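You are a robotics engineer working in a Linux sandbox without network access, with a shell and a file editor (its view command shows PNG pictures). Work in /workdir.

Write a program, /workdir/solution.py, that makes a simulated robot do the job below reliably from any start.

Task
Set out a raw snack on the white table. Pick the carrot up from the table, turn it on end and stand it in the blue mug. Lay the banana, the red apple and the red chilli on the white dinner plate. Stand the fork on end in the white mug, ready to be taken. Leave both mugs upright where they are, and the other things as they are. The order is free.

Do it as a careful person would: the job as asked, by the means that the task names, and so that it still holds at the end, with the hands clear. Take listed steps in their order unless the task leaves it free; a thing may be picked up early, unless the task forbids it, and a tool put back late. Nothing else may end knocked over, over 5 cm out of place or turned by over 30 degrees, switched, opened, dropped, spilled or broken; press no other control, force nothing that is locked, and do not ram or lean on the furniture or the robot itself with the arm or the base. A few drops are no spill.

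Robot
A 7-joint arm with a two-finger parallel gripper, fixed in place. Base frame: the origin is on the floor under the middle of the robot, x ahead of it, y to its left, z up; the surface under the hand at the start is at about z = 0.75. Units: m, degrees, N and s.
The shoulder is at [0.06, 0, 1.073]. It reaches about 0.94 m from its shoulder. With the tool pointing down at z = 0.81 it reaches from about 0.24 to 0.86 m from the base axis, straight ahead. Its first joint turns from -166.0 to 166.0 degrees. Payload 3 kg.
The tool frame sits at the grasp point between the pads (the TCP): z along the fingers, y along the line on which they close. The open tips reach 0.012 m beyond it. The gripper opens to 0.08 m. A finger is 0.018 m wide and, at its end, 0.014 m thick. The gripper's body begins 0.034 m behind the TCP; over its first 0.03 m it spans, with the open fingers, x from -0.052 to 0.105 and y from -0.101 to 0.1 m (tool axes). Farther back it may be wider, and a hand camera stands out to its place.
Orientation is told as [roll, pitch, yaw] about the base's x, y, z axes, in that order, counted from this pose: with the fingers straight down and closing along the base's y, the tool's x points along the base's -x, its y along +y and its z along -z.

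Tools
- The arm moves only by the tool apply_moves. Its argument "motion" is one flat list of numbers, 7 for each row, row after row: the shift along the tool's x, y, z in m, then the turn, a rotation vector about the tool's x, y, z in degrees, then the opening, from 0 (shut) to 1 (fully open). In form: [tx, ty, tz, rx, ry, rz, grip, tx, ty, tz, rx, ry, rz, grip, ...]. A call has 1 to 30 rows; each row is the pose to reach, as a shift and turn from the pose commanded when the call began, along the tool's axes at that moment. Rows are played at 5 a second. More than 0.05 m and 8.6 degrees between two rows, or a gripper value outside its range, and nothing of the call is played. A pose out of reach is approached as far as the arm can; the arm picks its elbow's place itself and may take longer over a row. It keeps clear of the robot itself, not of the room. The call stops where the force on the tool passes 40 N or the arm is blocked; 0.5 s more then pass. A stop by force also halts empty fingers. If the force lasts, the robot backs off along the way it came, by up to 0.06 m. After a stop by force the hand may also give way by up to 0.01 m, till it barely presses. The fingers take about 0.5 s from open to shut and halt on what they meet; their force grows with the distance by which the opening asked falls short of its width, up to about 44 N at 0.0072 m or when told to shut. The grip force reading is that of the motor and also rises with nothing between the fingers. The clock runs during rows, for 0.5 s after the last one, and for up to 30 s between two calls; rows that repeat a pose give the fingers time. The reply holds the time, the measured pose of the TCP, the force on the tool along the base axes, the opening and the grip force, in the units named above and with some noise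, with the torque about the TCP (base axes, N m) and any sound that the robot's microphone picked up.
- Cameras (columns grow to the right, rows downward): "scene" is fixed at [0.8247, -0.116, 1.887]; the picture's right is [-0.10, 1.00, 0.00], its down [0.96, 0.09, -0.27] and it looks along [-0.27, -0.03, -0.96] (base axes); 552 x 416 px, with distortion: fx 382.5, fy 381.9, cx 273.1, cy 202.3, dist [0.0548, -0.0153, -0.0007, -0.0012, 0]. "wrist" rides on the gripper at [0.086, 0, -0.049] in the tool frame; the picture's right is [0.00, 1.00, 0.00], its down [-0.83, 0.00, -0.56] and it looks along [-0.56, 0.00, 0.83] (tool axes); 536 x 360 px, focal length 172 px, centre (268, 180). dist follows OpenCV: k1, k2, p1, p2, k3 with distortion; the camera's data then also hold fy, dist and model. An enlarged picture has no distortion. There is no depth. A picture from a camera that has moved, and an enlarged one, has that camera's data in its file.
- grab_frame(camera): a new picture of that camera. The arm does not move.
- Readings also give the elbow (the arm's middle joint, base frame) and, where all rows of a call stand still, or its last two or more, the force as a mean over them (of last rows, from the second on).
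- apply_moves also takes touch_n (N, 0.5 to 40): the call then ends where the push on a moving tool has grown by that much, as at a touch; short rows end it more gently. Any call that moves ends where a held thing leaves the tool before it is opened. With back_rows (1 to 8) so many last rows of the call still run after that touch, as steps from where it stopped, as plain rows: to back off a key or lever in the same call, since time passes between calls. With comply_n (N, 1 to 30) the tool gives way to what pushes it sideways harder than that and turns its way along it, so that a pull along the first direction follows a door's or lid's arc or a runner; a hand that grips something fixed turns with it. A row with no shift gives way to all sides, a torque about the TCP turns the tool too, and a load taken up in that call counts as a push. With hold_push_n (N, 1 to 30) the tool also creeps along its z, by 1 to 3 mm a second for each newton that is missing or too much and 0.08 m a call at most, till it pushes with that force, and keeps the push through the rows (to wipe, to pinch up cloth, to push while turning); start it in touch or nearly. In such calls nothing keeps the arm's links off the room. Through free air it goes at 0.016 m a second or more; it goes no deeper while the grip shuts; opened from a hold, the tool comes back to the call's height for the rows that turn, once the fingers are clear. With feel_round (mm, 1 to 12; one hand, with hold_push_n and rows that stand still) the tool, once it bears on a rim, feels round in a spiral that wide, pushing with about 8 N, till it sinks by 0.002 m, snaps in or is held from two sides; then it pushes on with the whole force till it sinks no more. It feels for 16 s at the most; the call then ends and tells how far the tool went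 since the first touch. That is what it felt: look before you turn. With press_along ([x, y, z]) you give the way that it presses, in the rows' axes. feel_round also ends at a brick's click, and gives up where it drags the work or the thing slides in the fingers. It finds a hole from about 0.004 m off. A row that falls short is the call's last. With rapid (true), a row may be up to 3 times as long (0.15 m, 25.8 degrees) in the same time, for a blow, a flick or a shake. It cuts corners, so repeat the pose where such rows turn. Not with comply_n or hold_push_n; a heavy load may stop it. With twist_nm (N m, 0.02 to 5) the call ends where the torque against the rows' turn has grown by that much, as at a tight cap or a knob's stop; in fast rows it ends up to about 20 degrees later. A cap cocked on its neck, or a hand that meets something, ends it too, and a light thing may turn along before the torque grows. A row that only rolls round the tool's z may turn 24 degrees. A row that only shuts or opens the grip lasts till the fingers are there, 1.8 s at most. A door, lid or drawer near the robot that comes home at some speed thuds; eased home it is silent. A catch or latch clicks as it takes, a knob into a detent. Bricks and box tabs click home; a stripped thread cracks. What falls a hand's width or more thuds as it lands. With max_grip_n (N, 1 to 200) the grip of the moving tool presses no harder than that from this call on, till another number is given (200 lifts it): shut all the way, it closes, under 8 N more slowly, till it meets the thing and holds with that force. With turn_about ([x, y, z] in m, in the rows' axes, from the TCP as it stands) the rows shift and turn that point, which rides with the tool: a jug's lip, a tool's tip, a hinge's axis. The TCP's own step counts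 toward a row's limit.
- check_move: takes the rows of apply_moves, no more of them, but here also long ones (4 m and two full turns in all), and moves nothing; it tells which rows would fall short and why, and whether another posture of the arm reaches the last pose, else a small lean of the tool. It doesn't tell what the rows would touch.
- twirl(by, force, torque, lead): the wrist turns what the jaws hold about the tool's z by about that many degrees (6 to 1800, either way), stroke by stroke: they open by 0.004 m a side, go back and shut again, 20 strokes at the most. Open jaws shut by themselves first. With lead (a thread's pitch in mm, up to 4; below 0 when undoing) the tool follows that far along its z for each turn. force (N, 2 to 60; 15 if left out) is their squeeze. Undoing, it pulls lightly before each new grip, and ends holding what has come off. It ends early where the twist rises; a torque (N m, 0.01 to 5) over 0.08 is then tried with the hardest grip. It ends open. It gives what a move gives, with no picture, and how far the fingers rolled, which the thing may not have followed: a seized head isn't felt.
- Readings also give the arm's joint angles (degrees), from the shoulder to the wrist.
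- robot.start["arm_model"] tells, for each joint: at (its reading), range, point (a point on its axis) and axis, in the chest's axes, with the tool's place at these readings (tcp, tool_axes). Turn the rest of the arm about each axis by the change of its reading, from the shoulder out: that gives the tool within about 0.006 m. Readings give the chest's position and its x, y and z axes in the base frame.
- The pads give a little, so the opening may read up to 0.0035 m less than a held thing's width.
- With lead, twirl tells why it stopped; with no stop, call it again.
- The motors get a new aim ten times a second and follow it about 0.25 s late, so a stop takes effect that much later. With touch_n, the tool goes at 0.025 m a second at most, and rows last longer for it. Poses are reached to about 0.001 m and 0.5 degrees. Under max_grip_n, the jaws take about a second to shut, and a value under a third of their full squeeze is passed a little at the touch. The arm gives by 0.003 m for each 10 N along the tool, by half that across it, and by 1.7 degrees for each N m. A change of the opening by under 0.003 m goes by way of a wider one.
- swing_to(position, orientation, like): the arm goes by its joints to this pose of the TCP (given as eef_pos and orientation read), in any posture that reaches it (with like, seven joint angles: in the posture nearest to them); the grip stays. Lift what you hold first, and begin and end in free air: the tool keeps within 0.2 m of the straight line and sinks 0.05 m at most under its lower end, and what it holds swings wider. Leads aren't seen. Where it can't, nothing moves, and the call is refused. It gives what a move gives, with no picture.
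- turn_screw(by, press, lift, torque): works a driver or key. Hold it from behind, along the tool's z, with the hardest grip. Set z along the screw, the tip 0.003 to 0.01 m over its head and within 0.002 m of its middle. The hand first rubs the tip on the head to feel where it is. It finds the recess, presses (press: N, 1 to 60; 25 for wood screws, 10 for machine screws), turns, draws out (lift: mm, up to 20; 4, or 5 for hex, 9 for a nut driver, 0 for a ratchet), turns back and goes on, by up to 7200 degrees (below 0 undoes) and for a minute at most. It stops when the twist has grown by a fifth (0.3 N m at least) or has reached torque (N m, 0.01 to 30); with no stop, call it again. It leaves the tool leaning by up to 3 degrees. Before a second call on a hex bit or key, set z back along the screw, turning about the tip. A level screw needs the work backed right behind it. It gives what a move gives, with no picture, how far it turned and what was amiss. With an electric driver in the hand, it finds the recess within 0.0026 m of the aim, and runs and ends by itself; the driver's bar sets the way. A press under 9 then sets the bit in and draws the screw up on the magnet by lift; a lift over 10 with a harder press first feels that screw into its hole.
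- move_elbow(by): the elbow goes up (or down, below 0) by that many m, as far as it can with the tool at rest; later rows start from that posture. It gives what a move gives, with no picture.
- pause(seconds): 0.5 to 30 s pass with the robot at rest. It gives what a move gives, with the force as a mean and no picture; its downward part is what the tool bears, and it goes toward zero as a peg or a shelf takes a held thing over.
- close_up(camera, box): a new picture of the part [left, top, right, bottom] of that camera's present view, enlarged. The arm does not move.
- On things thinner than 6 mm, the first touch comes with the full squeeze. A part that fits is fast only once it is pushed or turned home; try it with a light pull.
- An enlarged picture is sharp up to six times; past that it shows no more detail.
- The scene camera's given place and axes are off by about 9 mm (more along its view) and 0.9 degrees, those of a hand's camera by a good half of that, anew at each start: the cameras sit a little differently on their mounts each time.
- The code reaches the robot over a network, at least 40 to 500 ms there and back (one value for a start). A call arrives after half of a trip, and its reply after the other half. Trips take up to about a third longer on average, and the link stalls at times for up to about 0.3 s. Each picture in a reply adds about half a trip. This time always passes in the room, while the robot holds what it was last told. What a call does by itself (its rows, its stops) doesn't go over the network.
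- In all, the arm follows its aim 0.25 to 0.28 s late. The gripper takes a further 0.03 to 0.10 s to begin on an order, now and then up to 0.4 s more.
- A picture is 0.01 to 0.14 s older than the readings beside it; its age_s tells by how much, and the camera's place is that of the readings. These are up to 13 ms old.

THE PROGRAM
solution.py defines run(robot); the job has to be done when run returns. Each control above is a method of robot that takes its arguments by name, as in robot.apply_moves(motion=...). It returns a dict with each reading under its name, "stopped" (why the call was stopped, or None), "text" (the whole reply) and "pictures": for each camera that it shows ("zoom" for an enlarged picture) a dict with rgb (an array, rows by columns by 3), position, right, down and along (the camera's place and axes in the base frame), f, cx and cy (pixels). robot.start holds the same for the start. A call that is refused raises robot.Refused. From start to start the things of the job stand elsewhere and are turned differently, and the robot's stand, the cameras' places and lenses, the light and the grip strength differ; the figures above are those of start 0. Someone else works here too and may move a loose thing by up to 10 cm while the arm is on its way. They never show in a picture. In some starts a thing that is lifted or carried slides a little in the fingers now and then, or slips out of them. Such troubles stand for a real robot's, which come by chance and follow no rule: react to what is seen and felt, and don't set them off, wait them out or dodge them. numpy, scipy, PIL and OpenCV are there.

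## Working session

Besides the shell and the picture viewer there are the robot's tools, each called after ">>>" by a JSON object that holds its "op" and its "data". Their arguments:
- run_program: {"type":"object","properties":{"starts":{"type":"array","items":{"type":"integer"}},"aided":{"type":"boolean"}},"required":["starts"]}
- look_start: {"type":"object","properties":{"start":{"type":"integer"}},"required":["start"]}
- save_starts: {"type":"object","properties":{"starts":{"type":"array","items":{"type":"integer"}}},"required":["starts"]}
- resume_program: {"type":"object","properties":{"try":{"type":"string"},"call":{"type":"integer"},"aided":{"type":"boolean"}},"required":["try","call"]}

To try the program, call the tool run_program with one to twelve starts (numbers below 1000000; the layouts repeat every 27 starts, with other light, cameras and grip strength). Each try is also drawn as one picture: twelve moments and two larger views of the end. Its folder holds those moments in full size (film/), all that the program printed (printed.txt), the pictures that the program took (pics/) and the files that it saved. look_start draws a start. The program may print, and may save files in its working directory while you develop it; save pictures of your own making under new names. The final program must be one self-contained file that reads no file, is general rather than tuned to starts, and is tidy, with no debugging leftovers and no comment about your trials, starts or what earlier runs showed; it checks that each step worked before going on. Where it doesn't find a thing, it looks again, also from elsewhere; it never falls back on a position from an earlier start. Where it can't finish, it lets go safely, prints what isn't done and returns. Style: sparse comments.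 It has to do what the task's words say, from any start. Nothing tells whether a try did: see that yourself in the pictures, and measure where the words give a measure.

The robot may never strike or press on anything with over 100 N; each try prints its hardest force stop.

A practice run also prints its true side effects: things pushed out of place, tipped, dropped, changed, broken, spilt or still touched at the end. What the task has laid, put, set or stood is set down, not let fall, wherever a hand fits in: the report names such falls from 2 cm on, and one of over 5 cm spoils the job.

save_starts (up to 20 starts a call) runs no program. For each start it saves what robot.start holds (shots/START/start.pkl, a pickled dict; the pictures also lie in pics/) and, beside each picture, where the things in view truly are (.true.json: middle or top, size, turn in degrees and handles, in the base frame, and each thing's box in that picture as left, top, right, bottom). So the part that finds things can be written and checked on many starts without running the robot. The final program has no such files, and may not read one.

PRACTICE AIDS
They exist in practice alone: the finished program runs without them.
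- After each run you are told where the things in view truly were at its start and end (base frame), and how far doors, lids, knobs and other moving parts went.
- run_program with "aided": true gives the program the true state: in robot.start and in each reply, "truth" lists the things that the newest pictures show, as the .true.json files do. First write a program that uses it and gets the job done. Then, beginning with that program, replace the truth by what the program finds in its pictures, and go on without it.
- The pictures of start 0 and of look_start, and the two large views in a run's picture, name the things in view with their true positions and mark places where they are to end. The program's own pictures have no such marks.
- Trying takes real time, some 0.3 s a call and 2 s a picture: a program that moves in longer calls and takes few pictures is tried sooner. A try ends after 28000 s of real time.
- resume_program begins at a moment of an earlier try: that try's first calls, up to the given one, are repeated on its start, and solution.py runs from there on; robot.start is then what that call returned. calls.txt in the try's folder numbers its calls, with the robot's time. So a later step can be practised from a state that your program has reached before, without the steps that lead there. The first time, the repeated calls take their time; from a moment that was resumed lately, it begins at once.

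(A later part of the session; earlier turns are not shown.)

```bash
cd /workdir && cat dev/p1_kin.py dev/p2_view.py
```

```text
from collections import Counter, namedtuple
from contextlib import suppress
from functools import partial
from types import SimpleNamespace

import cv2
import numpy as np
from scipy import ndimage
from scipy.optimize import least_squares
from scipy.spatial.transform import Rotation, Slerp

TABLE = 0.75
X, Y, UP = np.eye(3)
TOOL_DOWN = np.diag([-1.0, 1.0, -1.0])


# ---------------------------------------------------------------- geometry

def unit(v):
    return v / np.maximum(np.linalg.norm(v, axis=-1, keepdims=True), 1e-12)


def turn(axis, degrees):
    """Rotation matrices about one axis, one for each angle."""
    k = np.cross(np.eye(3), unit(np.asarray(axis, float)))
    a = np.radians(degrees)[..., None, None]
    return np.eye(3) + np.sin(a) * k + (1 - np.cos(a)) * (k @ k)


def apply(R, v):
    return (R @ v[..., None])[..., 0]


def heading(v):
    return np.degrees(np.arctan2(v[..., 1], v[..., 0]))


def wrap(degrees):
    return (degrees + 180) % 360 - 180


def at_height(xy, z):
    xy = np.asarray(xy, float)[..., :2]
    return np.concatenate([xy, np.broadcast_to(z, xy.shape[:-1])[..., None]], -1)


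def apart(a, b):
    """Level distance."""
    return np.linalg.norm(np.asarray(a)[..., :2] - np.asarray(b)[..., :2], axis=-1)


def combinations(*values):
    return [g.ravel() for g in np.meshgrid(*values, indexing="ij")]


SPHERE = unit(np.array(combinations(*[[-1.0, -0.4, 0.4, 1.0]] * 3)).T)


class Kinematics:
    """Batched forward and inverse kinematics from the robot's own arm model."""

    def __init__(self, start):
        model = start["arm_model"]
        chest, origin = np.array(start["chest axes"]).T, np.array(start["chest position"])
        self.zero = np.array(model["at"])
        self.low, self.high = np.array(model["range"]).T
        self.points = np.array(model["point"]) @ chest.T + origin
        self.axes = unit(np.array(model["axis"]) @ chest.T)
        self.tcp = chest @ model["tcp"] + origin
        self.tool = chest @ np.array(model["tool_axes"]).T
        self.shoulder = self.points[0]

    def forward(self, q):
        """Tool place, tool axes, and a point on each joint axis with its direction."""
        R, t = np.tile(np.eye(3), (len(q), 1, 1)), np.zeros((len(q), 3))
        points, axes = [], []
        for j, (point, axis) in enumerate(zip(self.points, self.axes)):
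            points.append(R @ point + t)
            axes.append(R @ axis)
            R = R @ turn(axis, q[:, j] - self.zero[j])
            t = points[-1] - R @ point
        return R @ self.tcp + t, R @ self.tool, np.stack(points, 1), np.stack(axes, 1)

    def links(self, q):
        """Balls round the elbow, the forearm and the wrist, which bulges to one side."""
        _, _, points, axes = self.forward(q)
        along, side, radius = np.array([[0, 0.4, 0.7, 1, 0.75, 1], [0, 0, 0, 0, 0.065, 0.075],
                                        [0.1, 0.085, 0.075, 0.07, 0.055, 0.06]])[..., None]
        centres = points[:, 3:4] + along * (points[:, 5:6] - points[:, 3:4]) + side * axes[:, 5:6]
        return np.concatenate([centres, np.tile(radius, (len(q), 1, 1))], 2)

    def stretch(self, p, R):
        """Least distance from the shoulder to the wrist, as a share of the arm's length."""
        length = np.linalg.norm(np.diff(self.points[[0, 3, 5]], axis=0), axis=1).sum()
        hand = (self.tcp - self.points[5]) @ self.tool
        span = apply(np.swapaxes(R, 1, 2), p - self.shoulder)
        return np.hypot(np.hypot(span[:, 0], span[:, 1]) - np.hypot(*hand[:2]), span[:, 2] - hand[2]) / length

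    def refine(self, p, R, q, steps=25, settle=0):
        """Damped least squares; the first `settle` steps also seek an easy, elbow-up posture."""
        q = q.copy()
        middle, half = (self.high + self.low) / 2, (self.high - self.low) / 2
        for step in range(steps + 1):
            now, axes_now, points, axes = self.forward(q)
            twist = Rotation.from_matrix(R @ axes_now.transpose(0, 2, 1)).as_rotvec()
            error = np.hstack([p - now, 0.2 * twist])
            if step == steps:
                return q, np.linalg.norm(error, axis=1) < 5e-4
            J = np.concatenate([np.cross(axes, now[:, None] - points), 0.2 * axes], 2)
            pull = np.zeros_like(q)
            if step < settle:
                pull = -0.5 * ((q - middle) / half) ** 9
                pull[:, 2] -= 0.3 * np.radians(q[:, 2])
            gram = J.transpose(0, 2, 1) @ J + np.eye(6) * (2e-3 if step < settle / 2 else 5e-5)
            rest = error - np.einsum("nji,nj->ni", J, pull)
            dq = np.degrees(pull + (J @ np.linalg.solve(gram, rest[..., None]))[..., 0])
            dq /= np.maximum(1, np.abs(dq).max(1, keepdims=True) / 25)
            q = np.clip(q + dq, self.low + 2, self.high - 2)

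    def seeds(self, p, R, wrist):
        q = np.tile([0.0, 15, 0, 100, wrist, 65, 0], (len(p), 1))
        q[:, 0] = heading(p - 0.2 * R[:, :, 2] - self.shoulder)
        _, axes_now, _, _ = self.forward(q)
        rel = axes_now.transpose(0, 2, 1) @ R
        roll = np.degrees(np.arctan2(rel[:, 1, 0] - rel[:, 0, 1], rel[:, 0, 0] + rel[:, 1, 1]))
        middle = (self.high[6] + self.low[6]) / 2
        q[:, 6] = middle + wrap(roll - middle)
        return q

    def strain(self, q):
        """Grows near joint limits, at full stretch, and with the elbow or wrist swung far."""
        margin = np.minimum(q - self.low, self.high - q)
        return (np.sum(np.clip(1 - margin / 20, 0, 1) ** 2, 1) * 3 + np.clip((50 - q[:, 3]) / 20, 0, 2) ** 2
                + (q[:, 2] / 70) ** 2 + (q[:, 4] / 140) ** 2 + np.clip((q[:, 5] - 135) / 15, 0, 9) ** 2
                + np.clip((-q[:, 1] - 45) / 20, 0, 9) ** 2)

    def inverse(self, p, R, wrists=(0,)):
        """The easiest posture for each pose, and its strain (infinite where there is none)."""
        best, cost = np.zeros((len(p), 7)), np.full(len(p), np.inf)
        for wrist in wrists:
            q, ok = self.refine(p, R, self.seeds(p, R, wrist), steps=32, settle=20)
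            strain = np.where(ok, self.strain(q), np.inf)
            best[strain < cost] = q[strain < cost]
            cost = np.minimum(cost, strain)
        return best, cost


# ---------------------------------------------------------------- pictures

CAMERA_PLACE = np.array([0.0859, 0.0, -0.0486])
CAMERA_AXES = turn([0, 1, 0], -34.2) @ turn(UP, 90.0)
PADS = np.array([[0.0, -0.0452, 0.003], [0.0, 0.0452, 0.003]])


class Grid:
    """A square of cells on the table; rows run along x and columns along y."""

    def __init__(self, centre, half, step):
        self.centre = np.array(centre[:2], float)
        self.step, self.n = step, int(round(2 * half / step)) + 1
        self.origin = self.centre - step * (self.n - 1) / 2

    def xy(self, cells):
        return self.origin + self.step * np.asarray(cells)

    def cells(self, xy):
        return (np.asarray(xy)[..., :2] - self.origin) / self.step

    def all(self):
        return self.xy(np.stack(np.indices((self.n, self.n)), -1))

    def read(self, image, xy):
        i = np.clip(np.rint(self.cells(xy)).astype(int), 0, self.n - 1)
        return image[i[..., 0], i[..., 1]]


class View:
    """An undistorted picture, balanced so that the table is white, and its camera."""

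    def __init__(self, picture, offset=np.zeros(6)):
        self.f, self.middle = picture["f"], np.array([picture["cx"], picture["cy"]]) - 0.5
        given = np.column_stack([picture[k] for k in ("right", "down", "along")])
        self.given = np.array(picture["position"], float), Rotation.from_matrix(given).as_matrix()
        self.correct(offset)
        rgb = np.asarray(picture["rgb"], np.float32)
        darkest = rgb.min(2)
        low, high = np.percentile(darkest, [70, 90])
        self.rgb = rgb / np.median(rgb[(darkest >= low) & (darkest <= high)], 0)
        self.usable = np.ones(darkest.shape, np.uint8)

    def correct(self, offset):
        """Shift and turn the camera from its given place, along its own axes."""
        position, axes = self.given
        self.position = position + axes @ offset[:3]
        self.axes = axes @ Rotation.from_rotvec(offset[3:]).as_matrix()

    def tool(self):
        """The tool's pose when this picture of the hand camera was taken."""
        position, axes = self.given
        R = axes @ CAMERA_AXES.T
        return position - R @ CAMERA_PLACE, R

    def pixels(self, points):
        local = (points - self.position) @ self.axes
        return self.middle + self.f * local[..., :2] / np.maximum(local[..., 2:], 1e-3)

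    def rays(self, pixels):
        return at_height((pixels - self.middle) / self.f, 1.0) @ self.axes.T

    def read(self, image, points):
        """An image's values where these points appear, and whether they are in view."""
        u, v = np.moveaxis(self.pixels(points), -1, 0)
        seen = ndimage.map_coordinates(self.usable, [v, u], order=0) > 0
        return ndimage.map_coordinates(image, [v, u], order=1), seen

    def cover(self, bodies):
        """The pixels that convex bodies cover, each body given by points on it."""
        mask = np.zeros_like(self.usable)
        for pixels in np.clip(self.pixels(bodies), -5000, 5000).astype(np.int32):
            cv2.fillConvexPoly(mask, cv2.convexHull(pixels), 1)
        return mask > 0

    def flat(self, grid, z, image=None):
        """The picture as cast onto the level plane at height z, and where that is seen."""
        camera = np.array([[self.f, 0, self.middle[0]], [0, self.f, self.middle[1]], [0, 0, 1]])
        plane = np.column_stack([[0, grid.step, 0], [grid.step, 0, 0], at_height(grid.origin, z) - self.position])
        warp, size = camera @ self.axes.T @ plane, (grid.n, grid.n)
        flat = cv2.warpPerspective(self.rgb if image is None else image, warp, size,
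                                   flags=cv2.INTER_LINEAR | cv2.WARP_INVERSE_MAP, borderMode=cv2.BORDER_REPLICATE)
        return flat, cv2.warpPerspective(self.usable, warp, size, flags=cv2.WARP_INVERSE_MAP) > 0


def blur(image, sigma):
    return cv2.GaussianBlur(np.asarray(image, np.float32), (0, 0), sigma)


def disc(radius):
    return cv2.getStructuringElement(cv2.MORPH_ELLIPSE, (2 * int(round(radius)) + 1,) * 2)


def grow(mask, radius):
    return cv2.dilate(mask.astype(np.uint8), disc(radius)) > 0


def gradient(image):
    return np.stack([cv2.Sobel(image, cv2.CV_32F, 0, 1), cv2.Sobel(image, cv2.CV_32F, 1, 0)], -1) / 8


def track_features(views, grid, z):
    """Pixels at which marks of the first view appear in every view, with their weights."""
    flats = [v.flat(grid, z, v.rgb.mean(2)) for v in views]
    images = [np.clip(128 + 220 * (blur(f, 0.8) - blur(f, 12)), 0, 255).astype(np.uint8) for f, _ in flats]
    inside = [~grow(~seen, 8) for _, seen in flats]
    marks = cv2.goodFeaturesToTrack(images[0], 500, 0.002, 6, mask=inside[0].astype(np.uint8), blockSize=7)
    if marks is None:
        return np.zeros((len(views), 0, 2)), None
    slope = gradient(blur(images[0], 1))
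    tensor = ndimage.uniform_filter(slope[..., None] * slope[..., None, :], (15, 15, 1, 1))
    tensor = grid.read(tensor, grid.xy(marks[:, 0, ::-1]))
    tensor /= np.trace(tensor, axis1=1, axis2=2)[:, None, None] + 2
    pixels, valid = [], []
    for view, image, seen in zip(views, images, inside):
        there, ok, _ = cv2.calcOpticalFlowPyrLK(images[0], image, marks, None, winSize=(15, 15), maxLevel=3)
        back, _, _ = cv2.calcOpticalFlowPyrLK(image, images[0], there, None, winSize=(15, 15), maxLevel=3)
        xy = grid.xy(there[:, 0, ::-1])
        valid.append((ok[:, 0] > 0) & (np.linalg.norm(back - marks, axis=2)[:, 0] < 0.7) & grid.read(seen, xy))
        pixels.append(view.pixels(at_height(xy, z)))
    keep = np.sum(valid, 0) >= 3
    weights = np.linalg.cholesky(tensor + 1e-3 * np.eye(2)).transpose(0, 2, 1) * np.array(valid)[..., None, None]
    return np.array(pixels)[:, keep], weights[:, keep]


def triangulate(views, pixels, weights):
    """Points that fit their rays best, and the weighted level distances that are left."""
    rays = np.array([v.rays(px) for v, px in zip(views, pixels)])
    slopes = rays[..., :2] / rays[..., 2:]
    A = weights @ np.concatenate([np.broadcast_to(np.eye(2), slopes.shape + (2,)), -slopes[..., None]], -1)
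    b = apply(A, np.array([v.position for v in views])[:, None])
    points = np.linalg.solve(np.einsum("vnij,vnik->njk", A, A), np.einsum("vnij,vni->nj", A, b)[..., None])[..., 0]
    return points, apply(A, points) - b


def pad_pixels(views):
    """Middles of the two dark pads, which alone stay dark in every view; None if unclear."""
    brightest = np.max([v.rgb.mean(2) for v in views], 0)
    labels, count = ndimage.label(ndimage.binary_opening(brightest < 0.48, disc(3)))
    areas = np.bincount(labels.ravel())[1:]
    if count < 2:
        return None
    largest = np.argsort(-areas)[:2]
    middles = np.array(ndimage.center_of_mass(labels > 0, labels, largest + 1))[:, ::-1]
    alike = areas[largest[1]] > 0.7 * areas[largest[0]] and abs(middles[0, 1] - middles[1, 1]) < 10
    return middles[np.argsort(middles[:, 0])] if alike else None


def mount_offset(views, centre):
    """How the hand camera truly sits, from views at several turns of the open hand; None if unclear."""
    offset, spread = np.zeros(6), np.array([0.006] * 3 + [0.01] * 3)
    p, R = views[0].tool()
    pads, pads_seen = p + PADS @ R.T, pad_pixels(views)

    def misfit(scaled):
        for view in views:
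            view.correct(scaled * spread)
        terms = [triangulate(views, pixels, weights)[1].ravel() / 4e-4, scaled]
        if pads_seen is not None:
            terms += [(views[0].pixels(pads) - pads_seen).ravel()] * 30
        return np.concatenate(terms)

    for scales in ((8, 2), (1, 0.5)):
        pixels, weights = track_features(views, Grid(centre, 0.42, 0.0015), TABLE + 0.02)
        if pixels.shape[1] < 20:
            return None
        for scale in scales:
            offset = least_squares(misfit, offset / spread, loss="cauchy", f_scale=scale).x * spread
    left = np.abs(misfit(offset / spread))
    return offset if np.median(left[left > 0]) < 1.5 else None
```

```bash
cd /workdir && cat dev/p4_arm.py dev/p5_plan.py
```

```text
# ---------------------------------------------------------------- the arm

FULL_OPENING = 0.08
CLEAR = TABLE + 0.125  # above the mugs and the cup
FINGER = np.array([[x, y, z] for x in (-0.009, 0.009)
                   for y, z in ((0, 0.012), (0.014, 0.012), (0, -0.006), (0.018, -0.008), (0.025, -0.028))])
# Balls (x, y, z, radius) that fill out the palm, its block, the camera and the last link.
BODY = np.array([[x, y, -0.042, 0.008] for x in (-0.011, 0.011) for y in np.linspace(-0.093, 0.093, 13)]
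                + [[0, y, -0.078, 0.029] for y in np.linspace(-0.072, 0.072, 7)]
                + [[-0.044, y, z, 0.008] for y in (-0.008, 0.008) for z in (-0.048, -0.072)]
                + [[0.089, 0, -0.06, 0.021], [0.065, 0, -0.075, 0.012], [0.045, 0, -0.085, 0.012]]
                + [[0, 0, -0.15, 0.05], [0, 0, -0.22, 0.06], [0, -0.065, -0.13, 0.025], [0, 0.065, -0.13, 0.025]])
NO_LOAD = np.zeros((0, 4))


class Trouble(Exception):
    """A step did not go as it should."""


def fingers(opening):
    """Corners of both fingers in the tool frame, as balls of no size, for one opening or for many."""
    one = FINGER + np.multiply.outer(opening, Y / 2)[..., None, :]
    both = np.concatenate([one, one * [1, -1, 1]], -2)
    return np.concatenate([both, np.zeros(both.shape[:-1] + (1,))], -1)


def placed(balls, p, R):
    """Balls of the tool frame in the base frame, for each pose."""
    centres = p[..., None, :] + balls[..., :3] @ np.swapaxes(R, -1, -2)
    return np.concatenate([centres, np.broadcast_to(balls[..., 3:], centres.shape[:-1] + (1,))], -1)


def undersides(balls):
    return balls[..., 2] - balls[..., 3]


def angle_between(R, S):
    return np.degrees(Rotation.from_matrix(np.swapaxes(R, -1, -2) @ S).magnitude())


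def resample(p, R, pace):
    """Evenly paced rows along a chain of poses, the last one repeated."""
    steps = np.maximum(np.linalg.norm(np.diff(p, axis=0), axis=1) / pace, angle_between(R[:-1], R[1:]) / 6)
    done = np.concatenate([[0], np.cumsum(steps + 1e-6)])
    rows = np.append(np.linspace(0, done[-1], int(done[-1]) + 2)[1:], done[-1])
    places = np.column_stack([np.interp(rows, done, c) for c in p.T])
    return places, Slerp(done, Rotation.from_matrix(R))(rows).as_matrix()


class Arm:
    """Motion in the base frame; `ceiling` tells how high each ball has to stay on the way."""

    def __init__(self, robot, ceiling):
        self.robot, self.ceiling, self.model = robot, ceiling, Kinematics(robot.start)
        self.opening, self.load, self.camera_offset = FULL_OPENING, NO_LOAD, np.zeros(6)
        self.note(robot.start)

    def note(self, reply, aim=None):
        self.p, self.q = np.array(reply["eef_pos"]), np.array(reply["joint angles"])
        self.R = Rotation.from_euler("xyz", reply["orientation"], degrees=True).as_matrix() @ TOOL_DOWN
        self.width, self.stopped = reply["grip_width"], reply.get("stopped")
        arrived = (aim is not None and not self.stopped and "out of reach" not in reply["text"]
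                   and np.linalg.norm(aim[0] - self.p) < 0.008 and angle_between(aim[1], self.R) < 2.5)
        self.aim = aim if arrived else (self.p, self.R)
        return arrived

    def play(self, p, R, **options):
        p0, R0 = self.aim
        rows = np.column_stack([(p - p0) @ R0, Rotation.from_matrix(R0.T @ R).as_rotvec(degrees=True),
                                np.full(len(p), self.opening / FULL_OPENING)])
        return self.note(self.robot.apply_moves(motion=rows.ravel().tolist(), **options), (p[-1], R[-1]))

    def follow(self, p, R, pace=0.04, **options):
        """Go through a chain of poses at `pace` metres a row; tells whether the last was reached."""
        p, R = resample(np.vstack([self.aim[0], p]), np.concatenate([[self.aim[1]], R]), pace)
        for part in np.array_split(np.arange(len(p)), 1 + len(p) // 25):
            arrived = self.play(p[part], R[part], **options)
            if self.stopped or np.linalg.norm(self.p - p[part[-1]]) > 0.01 or angle_between(self.R, R[part[-1]]) > 2.5:
                break
        return arrived

    def line(self, p, pace=0.04, **options):
        return self.follow(p, self.aim[1][None], pace, **options)

    def grip(self, opening, **options):
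        self.opening, aim = min(opening, FULL_OPENING), self.aim
        self.play(aim[0][None], aim[1][None], **options)
        self.aim = aim

    def holding(self):
        return len(self.load) > 0 and self.width > 0.0012

    def check_load(self):
        if len(self.load) and not self.holding():
            raise Trouble("it slipped out of the fingers")

    def release(self):
        """Open a little, rise out of the way, and open fully."""
        self.load = NO_LOAD
        self.grip(max(self.opening, self.width + 0.016))
        self.line(self.cleared(*self.aim), 0.015)
        self.grip(FULL_OPENING)

    def outline(self, p, R):
        return placed(np.vstack([fingers(self.opening), BODY, self.load]), p, R)

    def cleared(self, p, R):
        """The place straight above at which the hand and its load are over all low things."""
        return p + max(0.0, CLEAR - undersides(self.outline(p, R)).min()) * UP

    def route(self, p, R, q):
        """Poses along the joints' way to a posture, raised over whatever lies beneath."""
        joints = np.linspace(self.q, q, 4 + int(np.abs(q - self.q).max() / 3))
        ps, Rs = self.model.forward(joints)[:2]
        balls = np.concatenate([self.outline(ps, Rs), self.model.links(joints)], 1)
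        z = ps[:, 2] + (self.ceiling(balls) - undersides(balls)).max(1)
        z = np.maximum(z, np.linspace(self.p[2], p[2], len(z)))
        ps[:, 2] = np.minimum(np.maximum.accumulate(z), np.maximum.accumulate(z[::-1])[::-1])
        return np.vstack([ps, p]), np.concatenate([Rs, [R]])

    def can_follow(self, p, R, most_strain):
        q, ok = self.q[None], True
        for pose in zip(p, R):
            q, ok = self.model.refine(pose[0][None], pose[1][None], q, steps=4)
            if not ok[0]:
                return False
        return self.model.strain(q)[0] < most_strain

    def overhead(self, p, R, q):
        """A pose above the given one that is high enough to swing from."""
        reach = np.linalg.norm(self.load[:, :3], axis=1).max(initial=0)
        z = max(p[2], self.ceiling(np.array([[*p, 2.0]]))[0] + 0.07 + reach)
        pulls = np.array([0, 0.04, -0.04, 0.08, -0.08, 0.12, 0.18])
        ps = at_height(p, z) + np.outer(pulls, unit(at_height(self.model.shoulder - p, 0)))
        qs, ok = self.model.refine(ps, np.tile(R, (len(ps), 1, 1)), np.tile(q, (len(ps), 1)))
        k = np.argmin(np.where(ok, self.model.strain(qs), 99) + 20 * np.abs(pulls))
        return ps[k], R, qs[k]

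    def glide(self, p, R, q):
        if np.linalg.norm(p - self.aim[0]) < 0.001 and angle_between(R, self.aim[1]) < 0.5:
            return True
        return self.follow(*self.route(p, R, q), pace=0.03 if len(self.load) else 0.045)

    def swing(self, p, R, q):
        orientation = Rotation.from_matrix(R @ TOOL_DOWN).as_euler("xyz", degrees=True)
        try:
            reply = self.robot.swing_to(position=p.tolist(), orientation=orientation.tolist(), like=q.tolist())
            return self.note(reply, (p, R))
        except self.robot.Refused:
            if abs(q[0] - self.q[0]) < 70:
                return self.glide(p, R, q)
        halfway = (q + self.q) / 2
        ps, Rs = self.model.forward(halfway[None])[:2]
        return self.swing(at_height(ps[0], max(p[2], self.p[2])), Rs[0], halfway) and self.swing(p, R, q)

    def travel(self, p, R, q):
        """Go to a pose in free air: a load by a low and even path, else by a swing overhead."""
        if np.linalg.norm(self.model.forward(q[None])[0] - p) > 0.01:
            raise Trouble("the pose is out of reach")
        even = len(self.load) and self.can_follow(*self.route(p, R, q), self.model.strain(q[None])[0] + 1.5)
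        arrived = even and self.glide(p, R, q)
        if not arrived:
            start, end = self.overhead(*self.aim, self.q), self.overhead(p, R, q)
            for move, pose in ((self.glide, start), (self.swing, end), (self.glide, (p, R, q))):
                self.check_load()
                arrived = move(*pose)
        self.check_load()
        if not arrived:
            raise Trouble("the arm did not get there")

    def look(self, box=None):
        """A view from the hand camera, without what the hand and its load hide."""
        reply = self.robot.close_up(camera="wrist", box=box) if box else self.robot.grab_frame(camera="wrist")
        view = View(reply["pictures"]["zoom" if box else "wrist"], self.camera_offset)
        p, R = view.tool()
        finger = np.column_stack(combinations([-0.012, 0.012], [-0.004, 0.028], [0.015, -0.036])) + self.width / 2 * Y
        palm = np.column_stack(combinations([-0.02, 0.022], [-0.104, 0.104], [-0.03, -0.05]))
        load = self.load[:, None, :3] + (self.load[:, None, 3:] + 0.006) * SPHERE
        for bodies in (np.array([finger, finger * [1, -1, 1], palm]), load):
            view.usable[view.cover(p + bodies @ R.T)] = 0
        return view


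# ---------------------------------------------------------------- planning

HOVER = 0.11  # the hand comes straight down, and goes straight up, by this much
Move = namedtuple("Move", "cost thing grasp goal end")


class Options(SimpleNamespace):
    """Arrays with one row for each option."""

    def __getitem__(self, rows):
        return Options(**{key: value[rows] for key, value in vars(self).items()})

    def best(self, count, groups=None):
        """The cheapest options, of each group if groups are given."""
        order = np.argsort(self.cost)
        order = order[np.isfinite(self.cost[order])]
        groups = np.zeros(len(self.cost)) if groups is None else groups
        return self[np.array([k for g in np.unique(groups) for k in order[groups[order] == g][:count]], int)]


def clearance(balls, posts):
    """The least gap between each set of balls and the posts."""
    x, y, z, radius = np.ascontiguousarray(np.moveaxis(balls, -1, 0), np.float32)
    gap = np.ones(x.shape, np.float32)
    for px, py, core, top, rounding in np.float32(posts):
        out, up = np.sqrt((x - px) ** 2 + (y - py) ** 2) - core, z - top
        outside = np.sqrt(np.maximum(out, 0) ** 2 + np.maximum(up, 0) ** 2)
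        gap = np.minimum(gap, outside + np.minimum(np.maximum(out, up), 0) - rounding)
    return (gap - radius).min(-1)


def tightness(gap, wanted, least):
    """The cost of a gap: none from `wanted` on, steep under `least`."""
    return 3 * np.clip(1 - gap / wanted, 0, 1) ** 2 + np.maximum(least - gap, 0) / 0.0004


class Planner:
    """Chooses a grasp together with the way to set the thing down."""

    def __init__(self, model, floor):
        self.model, self.floor, self.failures = model, floor, []

    def weigh(self, options, posts):
        """Add the cost of coming near things, of stretching, and of repeating what failed."""
        stretch = self.model.stretch(options.p, options.R)
        options.cost = options.cost + np.where(stretch < 0.997, (np.maximum(stretch - 0.94, 0) / 0.04) ** 2, np.inf)
        options = options.best(6000)
        body = placed(BODY, options.p, options.R)
        hand = np.concatenate([placed(fingers(options.opening), options.p, options.R), body], 1)
        posts = posts[apart(posts[:, None], options.p[None, ::20]).min(1, initial=9) < 0.2 + posts[:, 2]]
        options.cost += tightness((undersides(body) - self.floor(body)).min(1), 0.012, 0.004)
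        options.cost += tightness(clearance(hand, posts), 0.018, 0.003)
        for p, R in self.failures:
            options.cost += 4 * np.exp(-(apart(options.p, p) / 0.03) ** 2 - (angle_between(options.R, R) / 25) ** 2)
        return options

    def pose_arm(self, options, posts, wrists=(0,)):
        """Add the posture above each pose, and the strain there and at the pose itself."""
        q, strain = self.model.inverse(options.p, options.R, wrists)
        options.q, ok = self.model.refine(options.p + HOVER * UP, options.R, q, steps=10)
        options.cost = options.cost + np.where(ok, (strain + self.model.strain(options.q)) / 2, np.inf)
        links = self.model.links(q)
        gap = np.minimum(clearance(links, posts), undersides(links).min(1) - TABLE - 0.02)
        options.cost += tightness(gap, 0.04, 0.01)
        return options

    def apple_grasps(self, apple):
        yaw, pitch = combinations(np.arange(0.0, 360, 7.5), np.arange(-40.0, 41, 10))
        R = turn(UP, yaw) @ TOOL_DOWN @ turn(Y, pitch)
        return Options(p=apple.centre - 0.005 * R[:, :, 2], R=R, squared=R, cost=(pitch / 30) ** 2,
                       opening=np.full(len(R), FULL_OPENING), width=np.full(len(R), 2 * APPLE_RADIUS),
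                       group=pitch + 1000 * (yaw // 120))

    def rod_grasps(self, thing, upright):
        """Grasps across a long thing; `squared` is how the hand will sit on it once the jaws have turned it."""
        length = thing.along[-1]
        if upright:
            # Just clear of the mug's rim the fork arches highest; held much nearer its tip, the carrot swings round.
            stations, ideal = np.arange(0.104, 0.118 if thing.name == "carrot" else length - 0.02, 0.006), 0.108
            skews, rolls = [0.0], [-10.0, -5, 0, 5, 10]
        else:
            ideal = np.average(thing.along, weights=thing.radii ** 2)
            stations = np.linspace(0.15, 0.8, 8) * length
            skews = [-15.0, 0, 15] if thing.name == "banana" else [-45.0, -30, -15, 0, 15, 30, 45]
            rolls = [-20.0, -10, 0, 10, 20]
        s, flip, skew, pitch, roll, margin, back = combinations(
            stations, [0.0, 180], skews, np.arange(-42.0, 43, 7), rolls, [0.011, 0.006], [-0.002, 0.003])

        def spine_at(s):
            return np.column_stack([np.interp(s, thing.along, c) for c in thing.spine.T])

        middle, width = spine_at(s), thing.width(s)
        yaw = heading(spine_at(s + 0.015) - spine_at(s - 0.015)) + flip
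        squared = turn(UP, yaw) @ TOOL_DOWN @ turn(Y, pitch) @ turn(X, roll)
        R = turn(UP, skew) @ squared
        opening = (width + 0.018 * np.abs(np.sin(np.radians(skew)))) / np.cos(np.radians(skew)) + 2 * margin
        tips = placed(fingers(opening), middle, R)
        back = np.maximum(back, (self.floor(tips) + 0.0012 - tips[..., 2]).max(1) / -R[:, 2, 2])
        bite = 0.012 - back + 0.003 * np.abs(np.tan(np.radians(pitch)))
        cost = (skew / 20) ** 2 + (roll / 12) ** 2 + (pitch / (45 if upright else 25)) ** 2 + ((s - ideal) / 0.025) ** 2
        cost += (0.011 - margin) * 150 + (back - back.min()) * 30 + 2 * tightness(bite, 0.012, 0.003)
        return Options(p=middle - back[:, None] * R[:, :, 2], R=R, squared=squared, cost=cost,
                       opening=opening, width=width, group=pitch + 1000 * flip)

    def grasps(self, thing, upright, posts):
        options = self.apple_grasps(thing) if thing.name == "apple" else self.rod_grasps(thing, upright)
        slant = np.degrees(np.arccos(-(options.R @ CAMERA_AXES)[:, 2, 2]))
        options.cost += (np.maximum(slant - 52, 0) / 12) ** 2
        options = self.weigh(options, posts)
        if thing.name != "apple":
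            hand = [placed(balls, options.p, options.R) for balls in (fingers(options.opening), BODY)]
            options.cost += tightness(clearance(np.concatenate(hand, 1), thing.posts()), 0.004, 0.002)
        options = self.pose_arm(options.best(16, options.group), posts)
        return options.best(2, options.group)

    def spots_on_plate(self, thing, plate, posts, spare_middle):
        """Turns and places for a thing's centre on the plate, clear of the others and of the apple's place."""
        out, bearing, yaw = combinations(np.arange(0, 0.075, 0.007), np.arange(0.0, 360, 15), np.arange(0.0, 360, 15))
        R = turn(UP, yaw)
        p = at_height(plate.centre + out[:, None] * turn(UP, bearing)[:, :, 0], 0)
        balls = placed(np.column_stack([thing.spine - thing.centre, thing.radii]), p, R)
        p[:, 2] = (plate.floor(balls) - undersides(balls)).max(1)
        balls[..., 2] += p[:, 2:]
        reach = apart(balls, plate.centre)
        cost = tightness(PLATE_RADIUS - (reach + thing.radii).max(1), 0.04, 0.015)
        cost += np.average(reach ** 2, 1, thing.radii ** 2) / (0.04 if spare_middle else 0.02) ** 2
        cost += tightness(clearance(balls, posts), 0.05 if spare_middle else 0.012, 0.003)
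        if spare_middle:
            cost += tightness((reach - thing.radii).min(1) - APPLE_RADIUS, 0.008, 0.0)
        cost[(out == 0) & (bearing > 0)] = np.inf
        return Options(p=p, R=R, cost=cost).best(3, yaw)

    def spots_on_table(self, thing, sight, posts):
        """Turns and places nearby for a long thing's centre, where it lies clear and across the arm's reach."""
        out, bearing, yaw = combinations([0.06, 0.1, 0.14, 0.18], np.arange(0.0, 360, 15), np.arange(0.0, 360, 15))
        R, p = turn(UP, yaw), thing.centre + out[:, None] * turn(UP, bearing)[:, :, 0]
        p[:, 2] -= np.median(self.floor(thing.spine)) - TABLE
        balls = placed(np.column_stack([thing.spine - thing.centre, thing.radii]), p, R)
        outward, axis = at_height(p - self.model.shoulder, 0), unit(balls[:, -1, :3] - balls[:, 0, :3])
        cost = ((np.linalg.norm(outward, axis=1) - 0.48) / 0.07) ** 2 + 4 * (axis * unit(outward)).sum(1) ** 2
        cost += tightness(clearance(balls, posts), 0.07, 0.02)
        cost += tightness(clearance(placed(np.array([[0, 0, 0.2, 0.0]]), p, R), posts), 0.2, 0.0)  # room for the hand
        cost[~(sight.bare(balls) & (self.floor(balls) == TABLE)).all(1)] = np.inf
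        return Options(p=p, R=R, cost=cost).best(3, yaw)

    def spots_in_mug(self, thing, mug):
        """Turns and places for a thing's centre that stand it on its first end, leaning away from the hand."""
        depth = MUG_HEIGHT - MUG_FLOOR
        k = np.argmin(np.abs(thing.along - depth))
        axis = unit(thing.spine[k] - thing.spine[0])
        side = unit(np.cross(UP, axis))
        bearing, lean = combinations(np.arange(0.0, 360, 15), [10.0, 16, 22, 28])
        leaning = turn(Y, lean - 90) @ np.array([axis, side, np.cross(axis, side)])
        ahead = ((thing.spine[:k + 1] - thing.spine[0]) @ leaning[:, 0].T).T
        room = np.sqrt((MUG_BORE - 0.005 - thing.thickness) ** 2 - (thing.radii - thing.thickness) ** 2)[:k + 1]
        offset, least = (room - ahead).min(1), (-room - ahead).max(1)
        R = turn(UP, bearing) @ leaning
        foot = mug.centre + offset[:, None] * turn(UP, bearing)[:, :, 0]
        foot[:, 2] = TABLE + MUG_FLOOR + thing.thickness[0]
        return Options(p=foot + R @ (thing.centre - thing.spine[0]), R=R,
                       cost=((lean - 14) / 12) ** 2 + tightness(offset - least, 0.016, 0.002))

    def pair(self, thing, grasps, spots, posts):
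        """The cheapest pairing of a grasp with a spot, as the hand's pose at that spot; None if there is none."""
        if not len(grasps.cost) or not len(spots.cost):
            return None
        g, m = combinations(np.arange(len(grasps.cost)), np.arange(len(spots.cost)))
        options = Options(p=spots.p[m] + apply(spots.R[m], grasps.p[g] - thing.centre),
                          R=spots.R[m] @ grasps.squared[g], cost=grasps.cost[g] + spots.cost[m], grasp=g,
                          opening=np.minimum(grasps.width[g] + 0.014, FULL_OPENING))
        options = self.weigh(options, posts)
        tips = placed(fingers(options.opening), options.p, options.R)
        options.cost += (np.maximum(self.floor(tips) - tips[..., 2], 0).max(1) / 0.007) ** 2
        options, chosen = options.best(1500), None
        for first in range(0, len(options.cost), 300):
            batch = options[first:first + 300]
            if chosen is not None and chosen.cost < batch.cost[0] + 0.7:
                break
            batch = self.pose_arm(batch, posts, (0, 70, -70) if spots.R[0, 2, 2] < 0.9 else (0,))
            batch.cost += np.abs(batch.q - grasps.q[batch.grasp]).max(1) / 120
            k = batch.cost.argmin()
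            if batch.cost[k] < (np.inf if chosen is None else chosen.cost):
                chosen = batch[k]
        return chosen
```

```bash
cd /workdir && cat dev/hooks.py dev/debug.py dev/sm.py dev/lg.py dev/t_lie4.py dev/t_lie5.py dev/common.py; ls; ls runs 2>/dev/null | head -40
```

```text
_wrap(Job,'survey',lambda s,r:(_r(s.arm.camera_offset*1000,1),[n for n in NAMES if n not in s.table.known]))
_wrap(Job,'scan'); _wrap(Job,'scene',lambda *a:'')
_wrap(Table,'study',lambda s,r,si,n:(n,r and _r(r.centre),sorted(s.standing),[k for k in GOALS if s.in_place(k)][-1:]))
_wrap(Job,'plan',lambda s,r,t,g:(t.name,'rev' if r.thing is not t else '' if r.goal else 'ASIDE','g',_r(r.grasp.cost,1),_r(r.grasp.p),'tilt',_tilt(r.grasp.R),int(r.grasp.group),'open',_r(r.grasp.opening),'end',_r(r.end.cost,1),_r(r.end.p),_tilt(r.end.R),np.int32(r.end.q).tolist()))
_wrap(Job,'drift',lambda s,r,t,g:(t.name,r is not None))
_wrap(Job,'pick',lambda s,r,t,g:(t.name,'w',s.arm.width,_r(g.width)))
_wrap(Job,'look_ahead')
_wrap(Job,'carry')
_wrap(Job,'lower',lambda s,r,*a:(_r(r,4),s.arm.width,s.arm.stopped is not None))
_wrap(Job,'lay');_wrap(Job,'stand');_wrap(Job,'let_go')
_wrap(Arm,'swing'); _wrap(Arm,'glide'); _wrap(Arm,'line'); _wrap(Arm,'grip'); _wrap(Arm,'release')
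_lt=lies_there
def lies_there(v,t):
    r=_lt(v,t)
    if not r: print(f'[{len(_px.log)-1}] lies_there ({t.name}, False)')
    return r
_st=stands_there
def stands_there(v,g):
    r=_st(v,g)
    if not r: print(f'[{len(_px.log)-1}] stands_there ({g.name}, False)')
    return r
_si=slip_in_hand
def slip_in_hand(v,l):
    r=_si(v,l)
    if r: print(f'[{len(_px.log)-1}] SLIP', _r(Rotation.from_matrix(r[0]).as_rotvec(degrees=True)[1],1), _r(r[1]))
    return r


import pickle as _pk, time as _tm, traceback as _tb, builtins as _bi
_out = []
def print(*a):
    with open('dbg.txt', 'a') as f: _bi.print(*a, file=f)
    if not str(a[0]).lstrip().startswith('['): _bi.print(*a)
class _Proxy:
    def __init__(s, r): s.r = r; s.start = r.start; s.Refused = r.Refused; s.log = [('start', {}, r.start, '')]; s.t = 0; s.tag = ''
    def __getattr__(s, name):
        def call(**kw):
            try: rep = getattr(s.r, name)(**kw)
            except s.Refused as e:
                print('   REFUSED', name, e); s.log.append((name, kw, str(e), s.tag)); raise
            s.log.append((name, kw, dict(rep, pictures={k: dict(v, rgb=None) for k, v in rep.get('pictures', {}).items()}), s.tag)); s.t = rep.get('time', s.t)
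            if rep.get('stopped') and not ('lower' in s.tag and 'as much as was asked' in rep['stopped']): print(f'   [{len(s.log)-1}] t={s.t} STOP {s.tag} {rep["stopped"][:90]} p={rep["eef_pos"]} w={rep["grip_width"]} F={rep["force"]}')
            if 'sound' in rep['text'] or 'heard' in rep['text']: print(f'   [{len(s.log)-1}] t={s.t} SOUND', [l for l in rep['text'].split('\n') if 'sound' in l or 'heard' in l])
            return rep
        return call
def _wrap(cls, name, show=None):
    f = getattr(cls, name)
    def g(self, *a, **k):
        old = _px.tag; _px.tag = old + '/' + name; t0 = _tm.process_time()
        try: r = f(self, *a, **k)
        finally: _px.tag = old
        if show: print(f'[{len(_px.log)-1}] t={_px.t:.0f} cpu={_tm.process_time()-t0:.1f} {name}', show(self, r, *a))
        return r
    setattr(cls, name, g)
def _r(x, n=3): return np.round(np.asarray(x, float), n).tolist()
def _tilt(R): return round(float(np.degrees(np.arccos(-R[2, 2]))))
exec(_HOOKS)
_run = run
def run(robot):
    global _px
    _px = _Proxy(robot)
    try: _run(_px)
    except Exception: print(_tb.format_exc()); _bi.print('CRASH', _tb.format_exc()[-300:])
    finally:
        if type(robot).__name__ != 'Replay': _pk.dump(_px.log, open('log.pkl', 'wb'))
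# terse summary of runs: anomalies only
exec(open('dev/common.py').read())
import re, lg
def _r(x, n=3): return np.round(np.asarray(x, float), n).tolist()
def names(T):
    D={}
    for t in T:
        k=t['name']
        if k in('carrot','banana','apple','chilli','fork','dinner plate'): D[k]=t
        if k=='mug': D['mug%d'%('mug0' in D)]=t
    return D
for a in sys.argv[1:]:
  for d in sorted(glob.glob(f'runs/{int(a):03d}_start*'),key=lambda d:int(d.split('start')[1])):
    run=f"{a}:{d.split('start')[1]}"; L=lg.load(run,False); dbg=open(d+'/dbg.txt').read().split('\n'); ev=[]
    for l in dbg:
        m=re.match(r' *\[(\d+)\]',l); i=int(m.group(1)) if m else (ev[-1][0] if ev and 0 else None)
        if m: last=i
        odd=(not m and l and 'snack' not in l) or 'STOP' in l or 'SLIP' in l or 'SOUND' in l or 'None' in l or 'False)' in l and 'lower' not in l or ' scene' in l or "'rev'" in l or 'ASIDE' in l
        odd=odd or ('survey' in l and '[])' not in l) or ('plan' in l and float(re.search(r"'end', ([\d.]+)",l).group(1))>12)
        odd=odd or ('lower' in l and abs(float(re.search(r"lower \(([-\d.]+)",l).group(1)))>.011)
        if odd: ev.append((last,re.sub(r't=\S+ (cpu=\S+ )?','',l.strip())[:170]))
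    prev={}; hold=None; ref=None; p=R=None
    for i,(n,kw,r,tag) in enumerate(L):
        if not isinstance(r,dict) or not r.get('truth'): continue
        if 'eef_pos' in r: p=np.array(r['eef_pos']); R=Rotation.from_euler('xyz',r['orientation'],degrees=True).as_matrix()@TOOL_DOWN; w=r['grip_width']
        D=names(r['truth'])
        if 'mug1' not in D: D.pop('mug0',None)
        if kw.get('max_grip_n') and w>.002:
            hold=min((k for k in D if 'mug' not in k and 'plate' not in k),key=lambda k:np.linalg.norm(D[k]['centre']-p),default=None); ref=None
        for k,t in D.items():
            c=np.array(t['centre'])
            if k==hold:
                h=(c-p)@R
                if 'release' in tag or w<.002: 
                    if 'release' in tag and 'grip' in tag and n=='apply_moves' and k in prev and prev[k][2]-c[2]>.012: ev.append((i,f'  fall {k} {_r(prev[k]-c)}'))
                    hold=None
                elif ref is not None and np.linalg.norm(h-ref)>.0035 and k!='banana': ev.append((i,f'  slide {k} {np.int32(np.round((h-ref)*1000)).tolist()} {tag[-22:]}'))
                ref=h
            elif k in prev and np.linalg.norm(c-prev[k])>(.004 if 'release' not in tag or 'mug' in k or 'plate' in k else .03): ev.append((i,f'  MOVED {k} {np.int32((c-prev[k])*1000).tolist()} {tag[-22:]} hand {int(np.linalg.norm(prev[k]-pp)*1000)}->{int(np.linalg.norm(prev[k]-p)*1000)}'))
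            prev[k]=c
        pp=p
    fin={}
    for l in L:
        if isinstance(l[2],dict) and l[2].get('truth'): fin.update(names(l[2]['truth']))
    print('==',run,'calls',len(L),'tilts',[fin[k]['tilt'] for k in('carrot','fork') if k in fin],dbg[-2][:40])
    for i,e in sorted(ev,key=lambda e:e[0]): print('  ',e if e[0]=='[' else f'({i}) {e}')
import pickle,sys,glob,numpy as np,cv2
sys.path.insert(0,'dev'); from montage import mont
def folder(run):
    a,_,b=run.partition(':'); return glob.glob(f'runs/{int(a):03d}_start{b or "*"}')[0]
def load(run,pics=True):
    d=folder(run); L=pickle.load(open(d+'/log.pkl','rb'))
    fs=sorted((f for f in glob.glob(d+'/pics/*.png') if not f.split('/')[-1].startswith('000_')),key=lambda f:int(f.split('/')[-1].split('_')[0]))
    if pics:
        ps=[p for l in L[1:] if isinstance(l[2],dict) for p in l[2].get('pictures',{}).values()]
        assert len(ps)==len(fs),(len(ps),len(fs))
        for p,f in zip(ps,fs): p['rgb']=cv2.imread(f)[...,::-1]
    return L
if __name__=='__main__':
    mode,run=sys.argv[1:3]; L=load(run)
    if mode=='calls':
        for i in range(int(sys.argv[3]),min(len(L),int(sys.argv[4])+1)):
            n,kw,r,tag=L[i]
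            if isinstance(r,str): print(i,n,r); continue
            print(i,n[:5],tag,len(kw.get('motion',[]))//7,*[r.get(k,'') for k in('time','eef_pos','grip_width','grasp_force','force','ft_torque')],(r.get('stopped') or '')[:50])
    if mode=='pics':
        idx=[int(a) for a in sys.argv[3:]] or [i for i,l in enumerate(L) if l[0]=='grab_frame' and 'survey' not in l[3]]
        ims=[]
        for i in idx:
            im=np.ascontiguousarray(list(L[i][2]['pictures'].values())[0]['rgb'][...,::-1]); cv2.putText(im,f'{i} {L[i][3]}',(5,16),0,.55,(0,0,255),2); ims.append(im)
        M=mont(ims,4 if len(ims)>6 else 3); s=min(1,1600/M.shape[1]); cv2.imwrite('view/a.png',cv2.resize(M,None,fx=s,fy=s,interpolation=cv2.INTER_AREA))
    if mode=='truth':
        for i in sys.argv[4:]:
            for t in L[int(i)][2].get('truth',[]):
                if sys.argv[3] in t['name']: print(i,{k:v for k,v in t.items() if k not in('box','corners')})
exec(open('dev/common.py').read())
for n,vs,c,sc,spine,k in pickle.load(open('dev/lie_cases.pkl','rb'))[int(sys.argv[1])::2]:
    V=[]
    for d in vs:
        v=View.__new__(View); v.__dict__.update(d); V.append(v)
    f=Sight(V,c).fork()
    print(n,f and ('flat' if f.lie is FLAT else 'edge',round(float(apart(f.spine,spine).max()),3)),flush=True)
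exec(open('dev/rp.py').read())
def stats(V,f):
    s=np.linspace(0,FORK_LENGTH,27); mid=(f.spine[0]+f.spine[-1])[:2]/2; a=heading(f.spine[-1]-f.spine[0])
    L=fork_points(f.lie,mid[None],np.array([a]),s,[(0,0),(-.7,0),(.7,0)])[0]
    dark=np.array([v.read(cv2.erode(v.rgb.mean(2),disc(2)),L[0])[0] for v in V])
    ring=np.concatenate([f.spine[k]+0.022*turn(UP,a+d+np.arange(-80.,81,4))[:,:,0] for k,d in((0,180),(-1,0))])
    cr=np.mean([v.read(crispness(v.rgb),ring)[0] for v in V],0).reshape(2,-1).max(1)
    return 'dark all/head/handle',_r([np.median(dark),np.median(dark[:,:9]),np.median(dark[:,12:])],2),'ends',_r(cr,2)
if sys.argv[1]=='0':
    for n,vs,c,sc,spine,k in pickle.load(open('dev/lie_cases.pkl','rb'))[10:]:
        V=[]
        for d in vs:
            v=View.__new__(View); v.__dict__.update(d); V.append(v)
        print(n,*stats(V,Thing('fork',spine,np.ones(27),ON_EDGE[k])))
    r=Run('23:115')
    for i in (169,199,205,211):
        S=r.scan(i)
        for nm,lies in(('flat',[FLAT]),('edge',ON_EDGE)):
            sc,f=max([x for lie in lies for x in S.forks(lie)],key=lambda x:x[0]); print(i,nm,round(float(sc),2),_r(f.centre,2),*stats(S.views,f),flush=True)
else:
    for r in runs(23,14):
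        for i,name,c in r.studies():
            if name=='fork' and c and not(r.name=='23:115' and i<215):
                S=r.scan(i); sc,f=max(S.forks(FLAT),key=lambda x:x[0]); print(r.name,round(float(sc),2),*stats(S.views,f)[1::2],flush=True); break
import pickle,glob,sys,time,json
for _p in sorted(glob.glob('dev/p[1-3]*.py')): exec(open(_p).read())
sys.path.insert(0,'dev')
from montage import mont
def logs():
    for f in sorted(glob.glob('runs/00[45]_start*/log.pkl')+glob.glob('data/*_start*/log.pkl')):
        yield int(f.split('_start')[1].split('/')[0]),pickle.load(open(f,'rb'))
def calviews(L):
    vs=[View(l[1]) for l in L if l[0].startswith('cal')]
    for v in vs:
        v.usable[300:]=0; v.usable[220:,120:230]=0; v.usable[220:,306:416]=0; v.usable[260:,40:230]=0; v.usable[260:,306:496]=0
    return vs
def truth(n): 
    T=json.load(open(f'shots/{n%27}/pics/000_scene.true.json'))['things']; D={}
    for t in T:
        k=t['name']
        if k=='mug': k='white' if 'blue' in D else 'blue'
        D[k]=t
    return D
def u8(im): return np.clip(im[...,::-1]*210,0,255).astype(np.uint8).copy()
def hide_fingers(v,w=.08):
    p,R=v.tool()
    for s in (-1,1):
        v.usable[v.cover((p+np.array(combinations([-.012,.012],[s*(w/2-.004),s*(w/2+.02)],[.015,-.03])).T@R.T)[None])]=0
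    return v
def scans(L,o):
    names=[l[0][:-2] for l in L if l[0].endswith('_0')]
    return {k:[hide_fingers(View(l[1],o)) for l in L if l[0][:-2]==k] for k in names}
NAMES=['plate','blue mug','white mug','apple','banana','carrot','chilli','fork']
def true_xy(T,name):
    t=T[{'plate':'dinner plate','blue mug':'blue','white mug':'white'}.get(name,name)]; c=np.array(t['centre'][:2])
    if 'mug' in name: c=c-.019*(turn(UP,t['yaw'])[:2,0])
    return c,t
def err(T,name,th):
    if th is None: return 'NONE'
    c,t=true_xy(T,name); x=th.centre[:2]; extra=''
    if name in('fork','carrot'):
        x=(th.spine[0]+th.spine[-1])[:2]/2; d=turn(UP,t['yaw'])[:2,:2]; e=(x-c)@d*1000
        return f"{e[0]:.0f},{e[1]:.0f},{wrap(heading(th.spine[0]-th.spine[-1])-t['yaw']+(180 if name=='carrot' else 0)):.0f}°"
    if 'mug' in name: extra=f",{wrap(heading(th.handle)-t['yaw']):.0f}°"
    return f"{np.linalg.norm(x-c)*1000:.1f}"+extra
def undist(p):
    K=np.array([[p['f'],0,p['cx']-.5],[0,p['fy'],p['cy']-.5],[0,0,1]]); K2=K.copy(); K2[1,1]=p['f']
    return dict(p,rgb=cv2.undistort(p['rgb'],K,np.array(p['dist'],float),None,K2))
def aim(v): return v.position+v.axes[:,2]*(TABLE-v.position[2])/v.axes[2,2]
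def pic(f):
    d=json.load(open(f[:-4]+'.json')); d['rgb']=cv2.imread(f)[...,::-1]; return d
dev
dev_backup_014
pics
runs
shots
solution.py
start0
view
003_start0
004_start0
004_start5
005_start10
005_start11
005_start12
005_start14
005_start2
005_start20
005_start23
005_start25
006_start15
007_start0
008_start0
009_start1
009_start15
009_start3
009_start9
010_start11
010_start2
010_start20
010_start9
011_start4
011_start6
011_start7
011_start8
012_start13
012_start16
012_start17
012_start18
012_start19
012_start21
012_start22
012_start24
012_start26
013_start17
013_start21
013_start22
013_start24
013_start8
```

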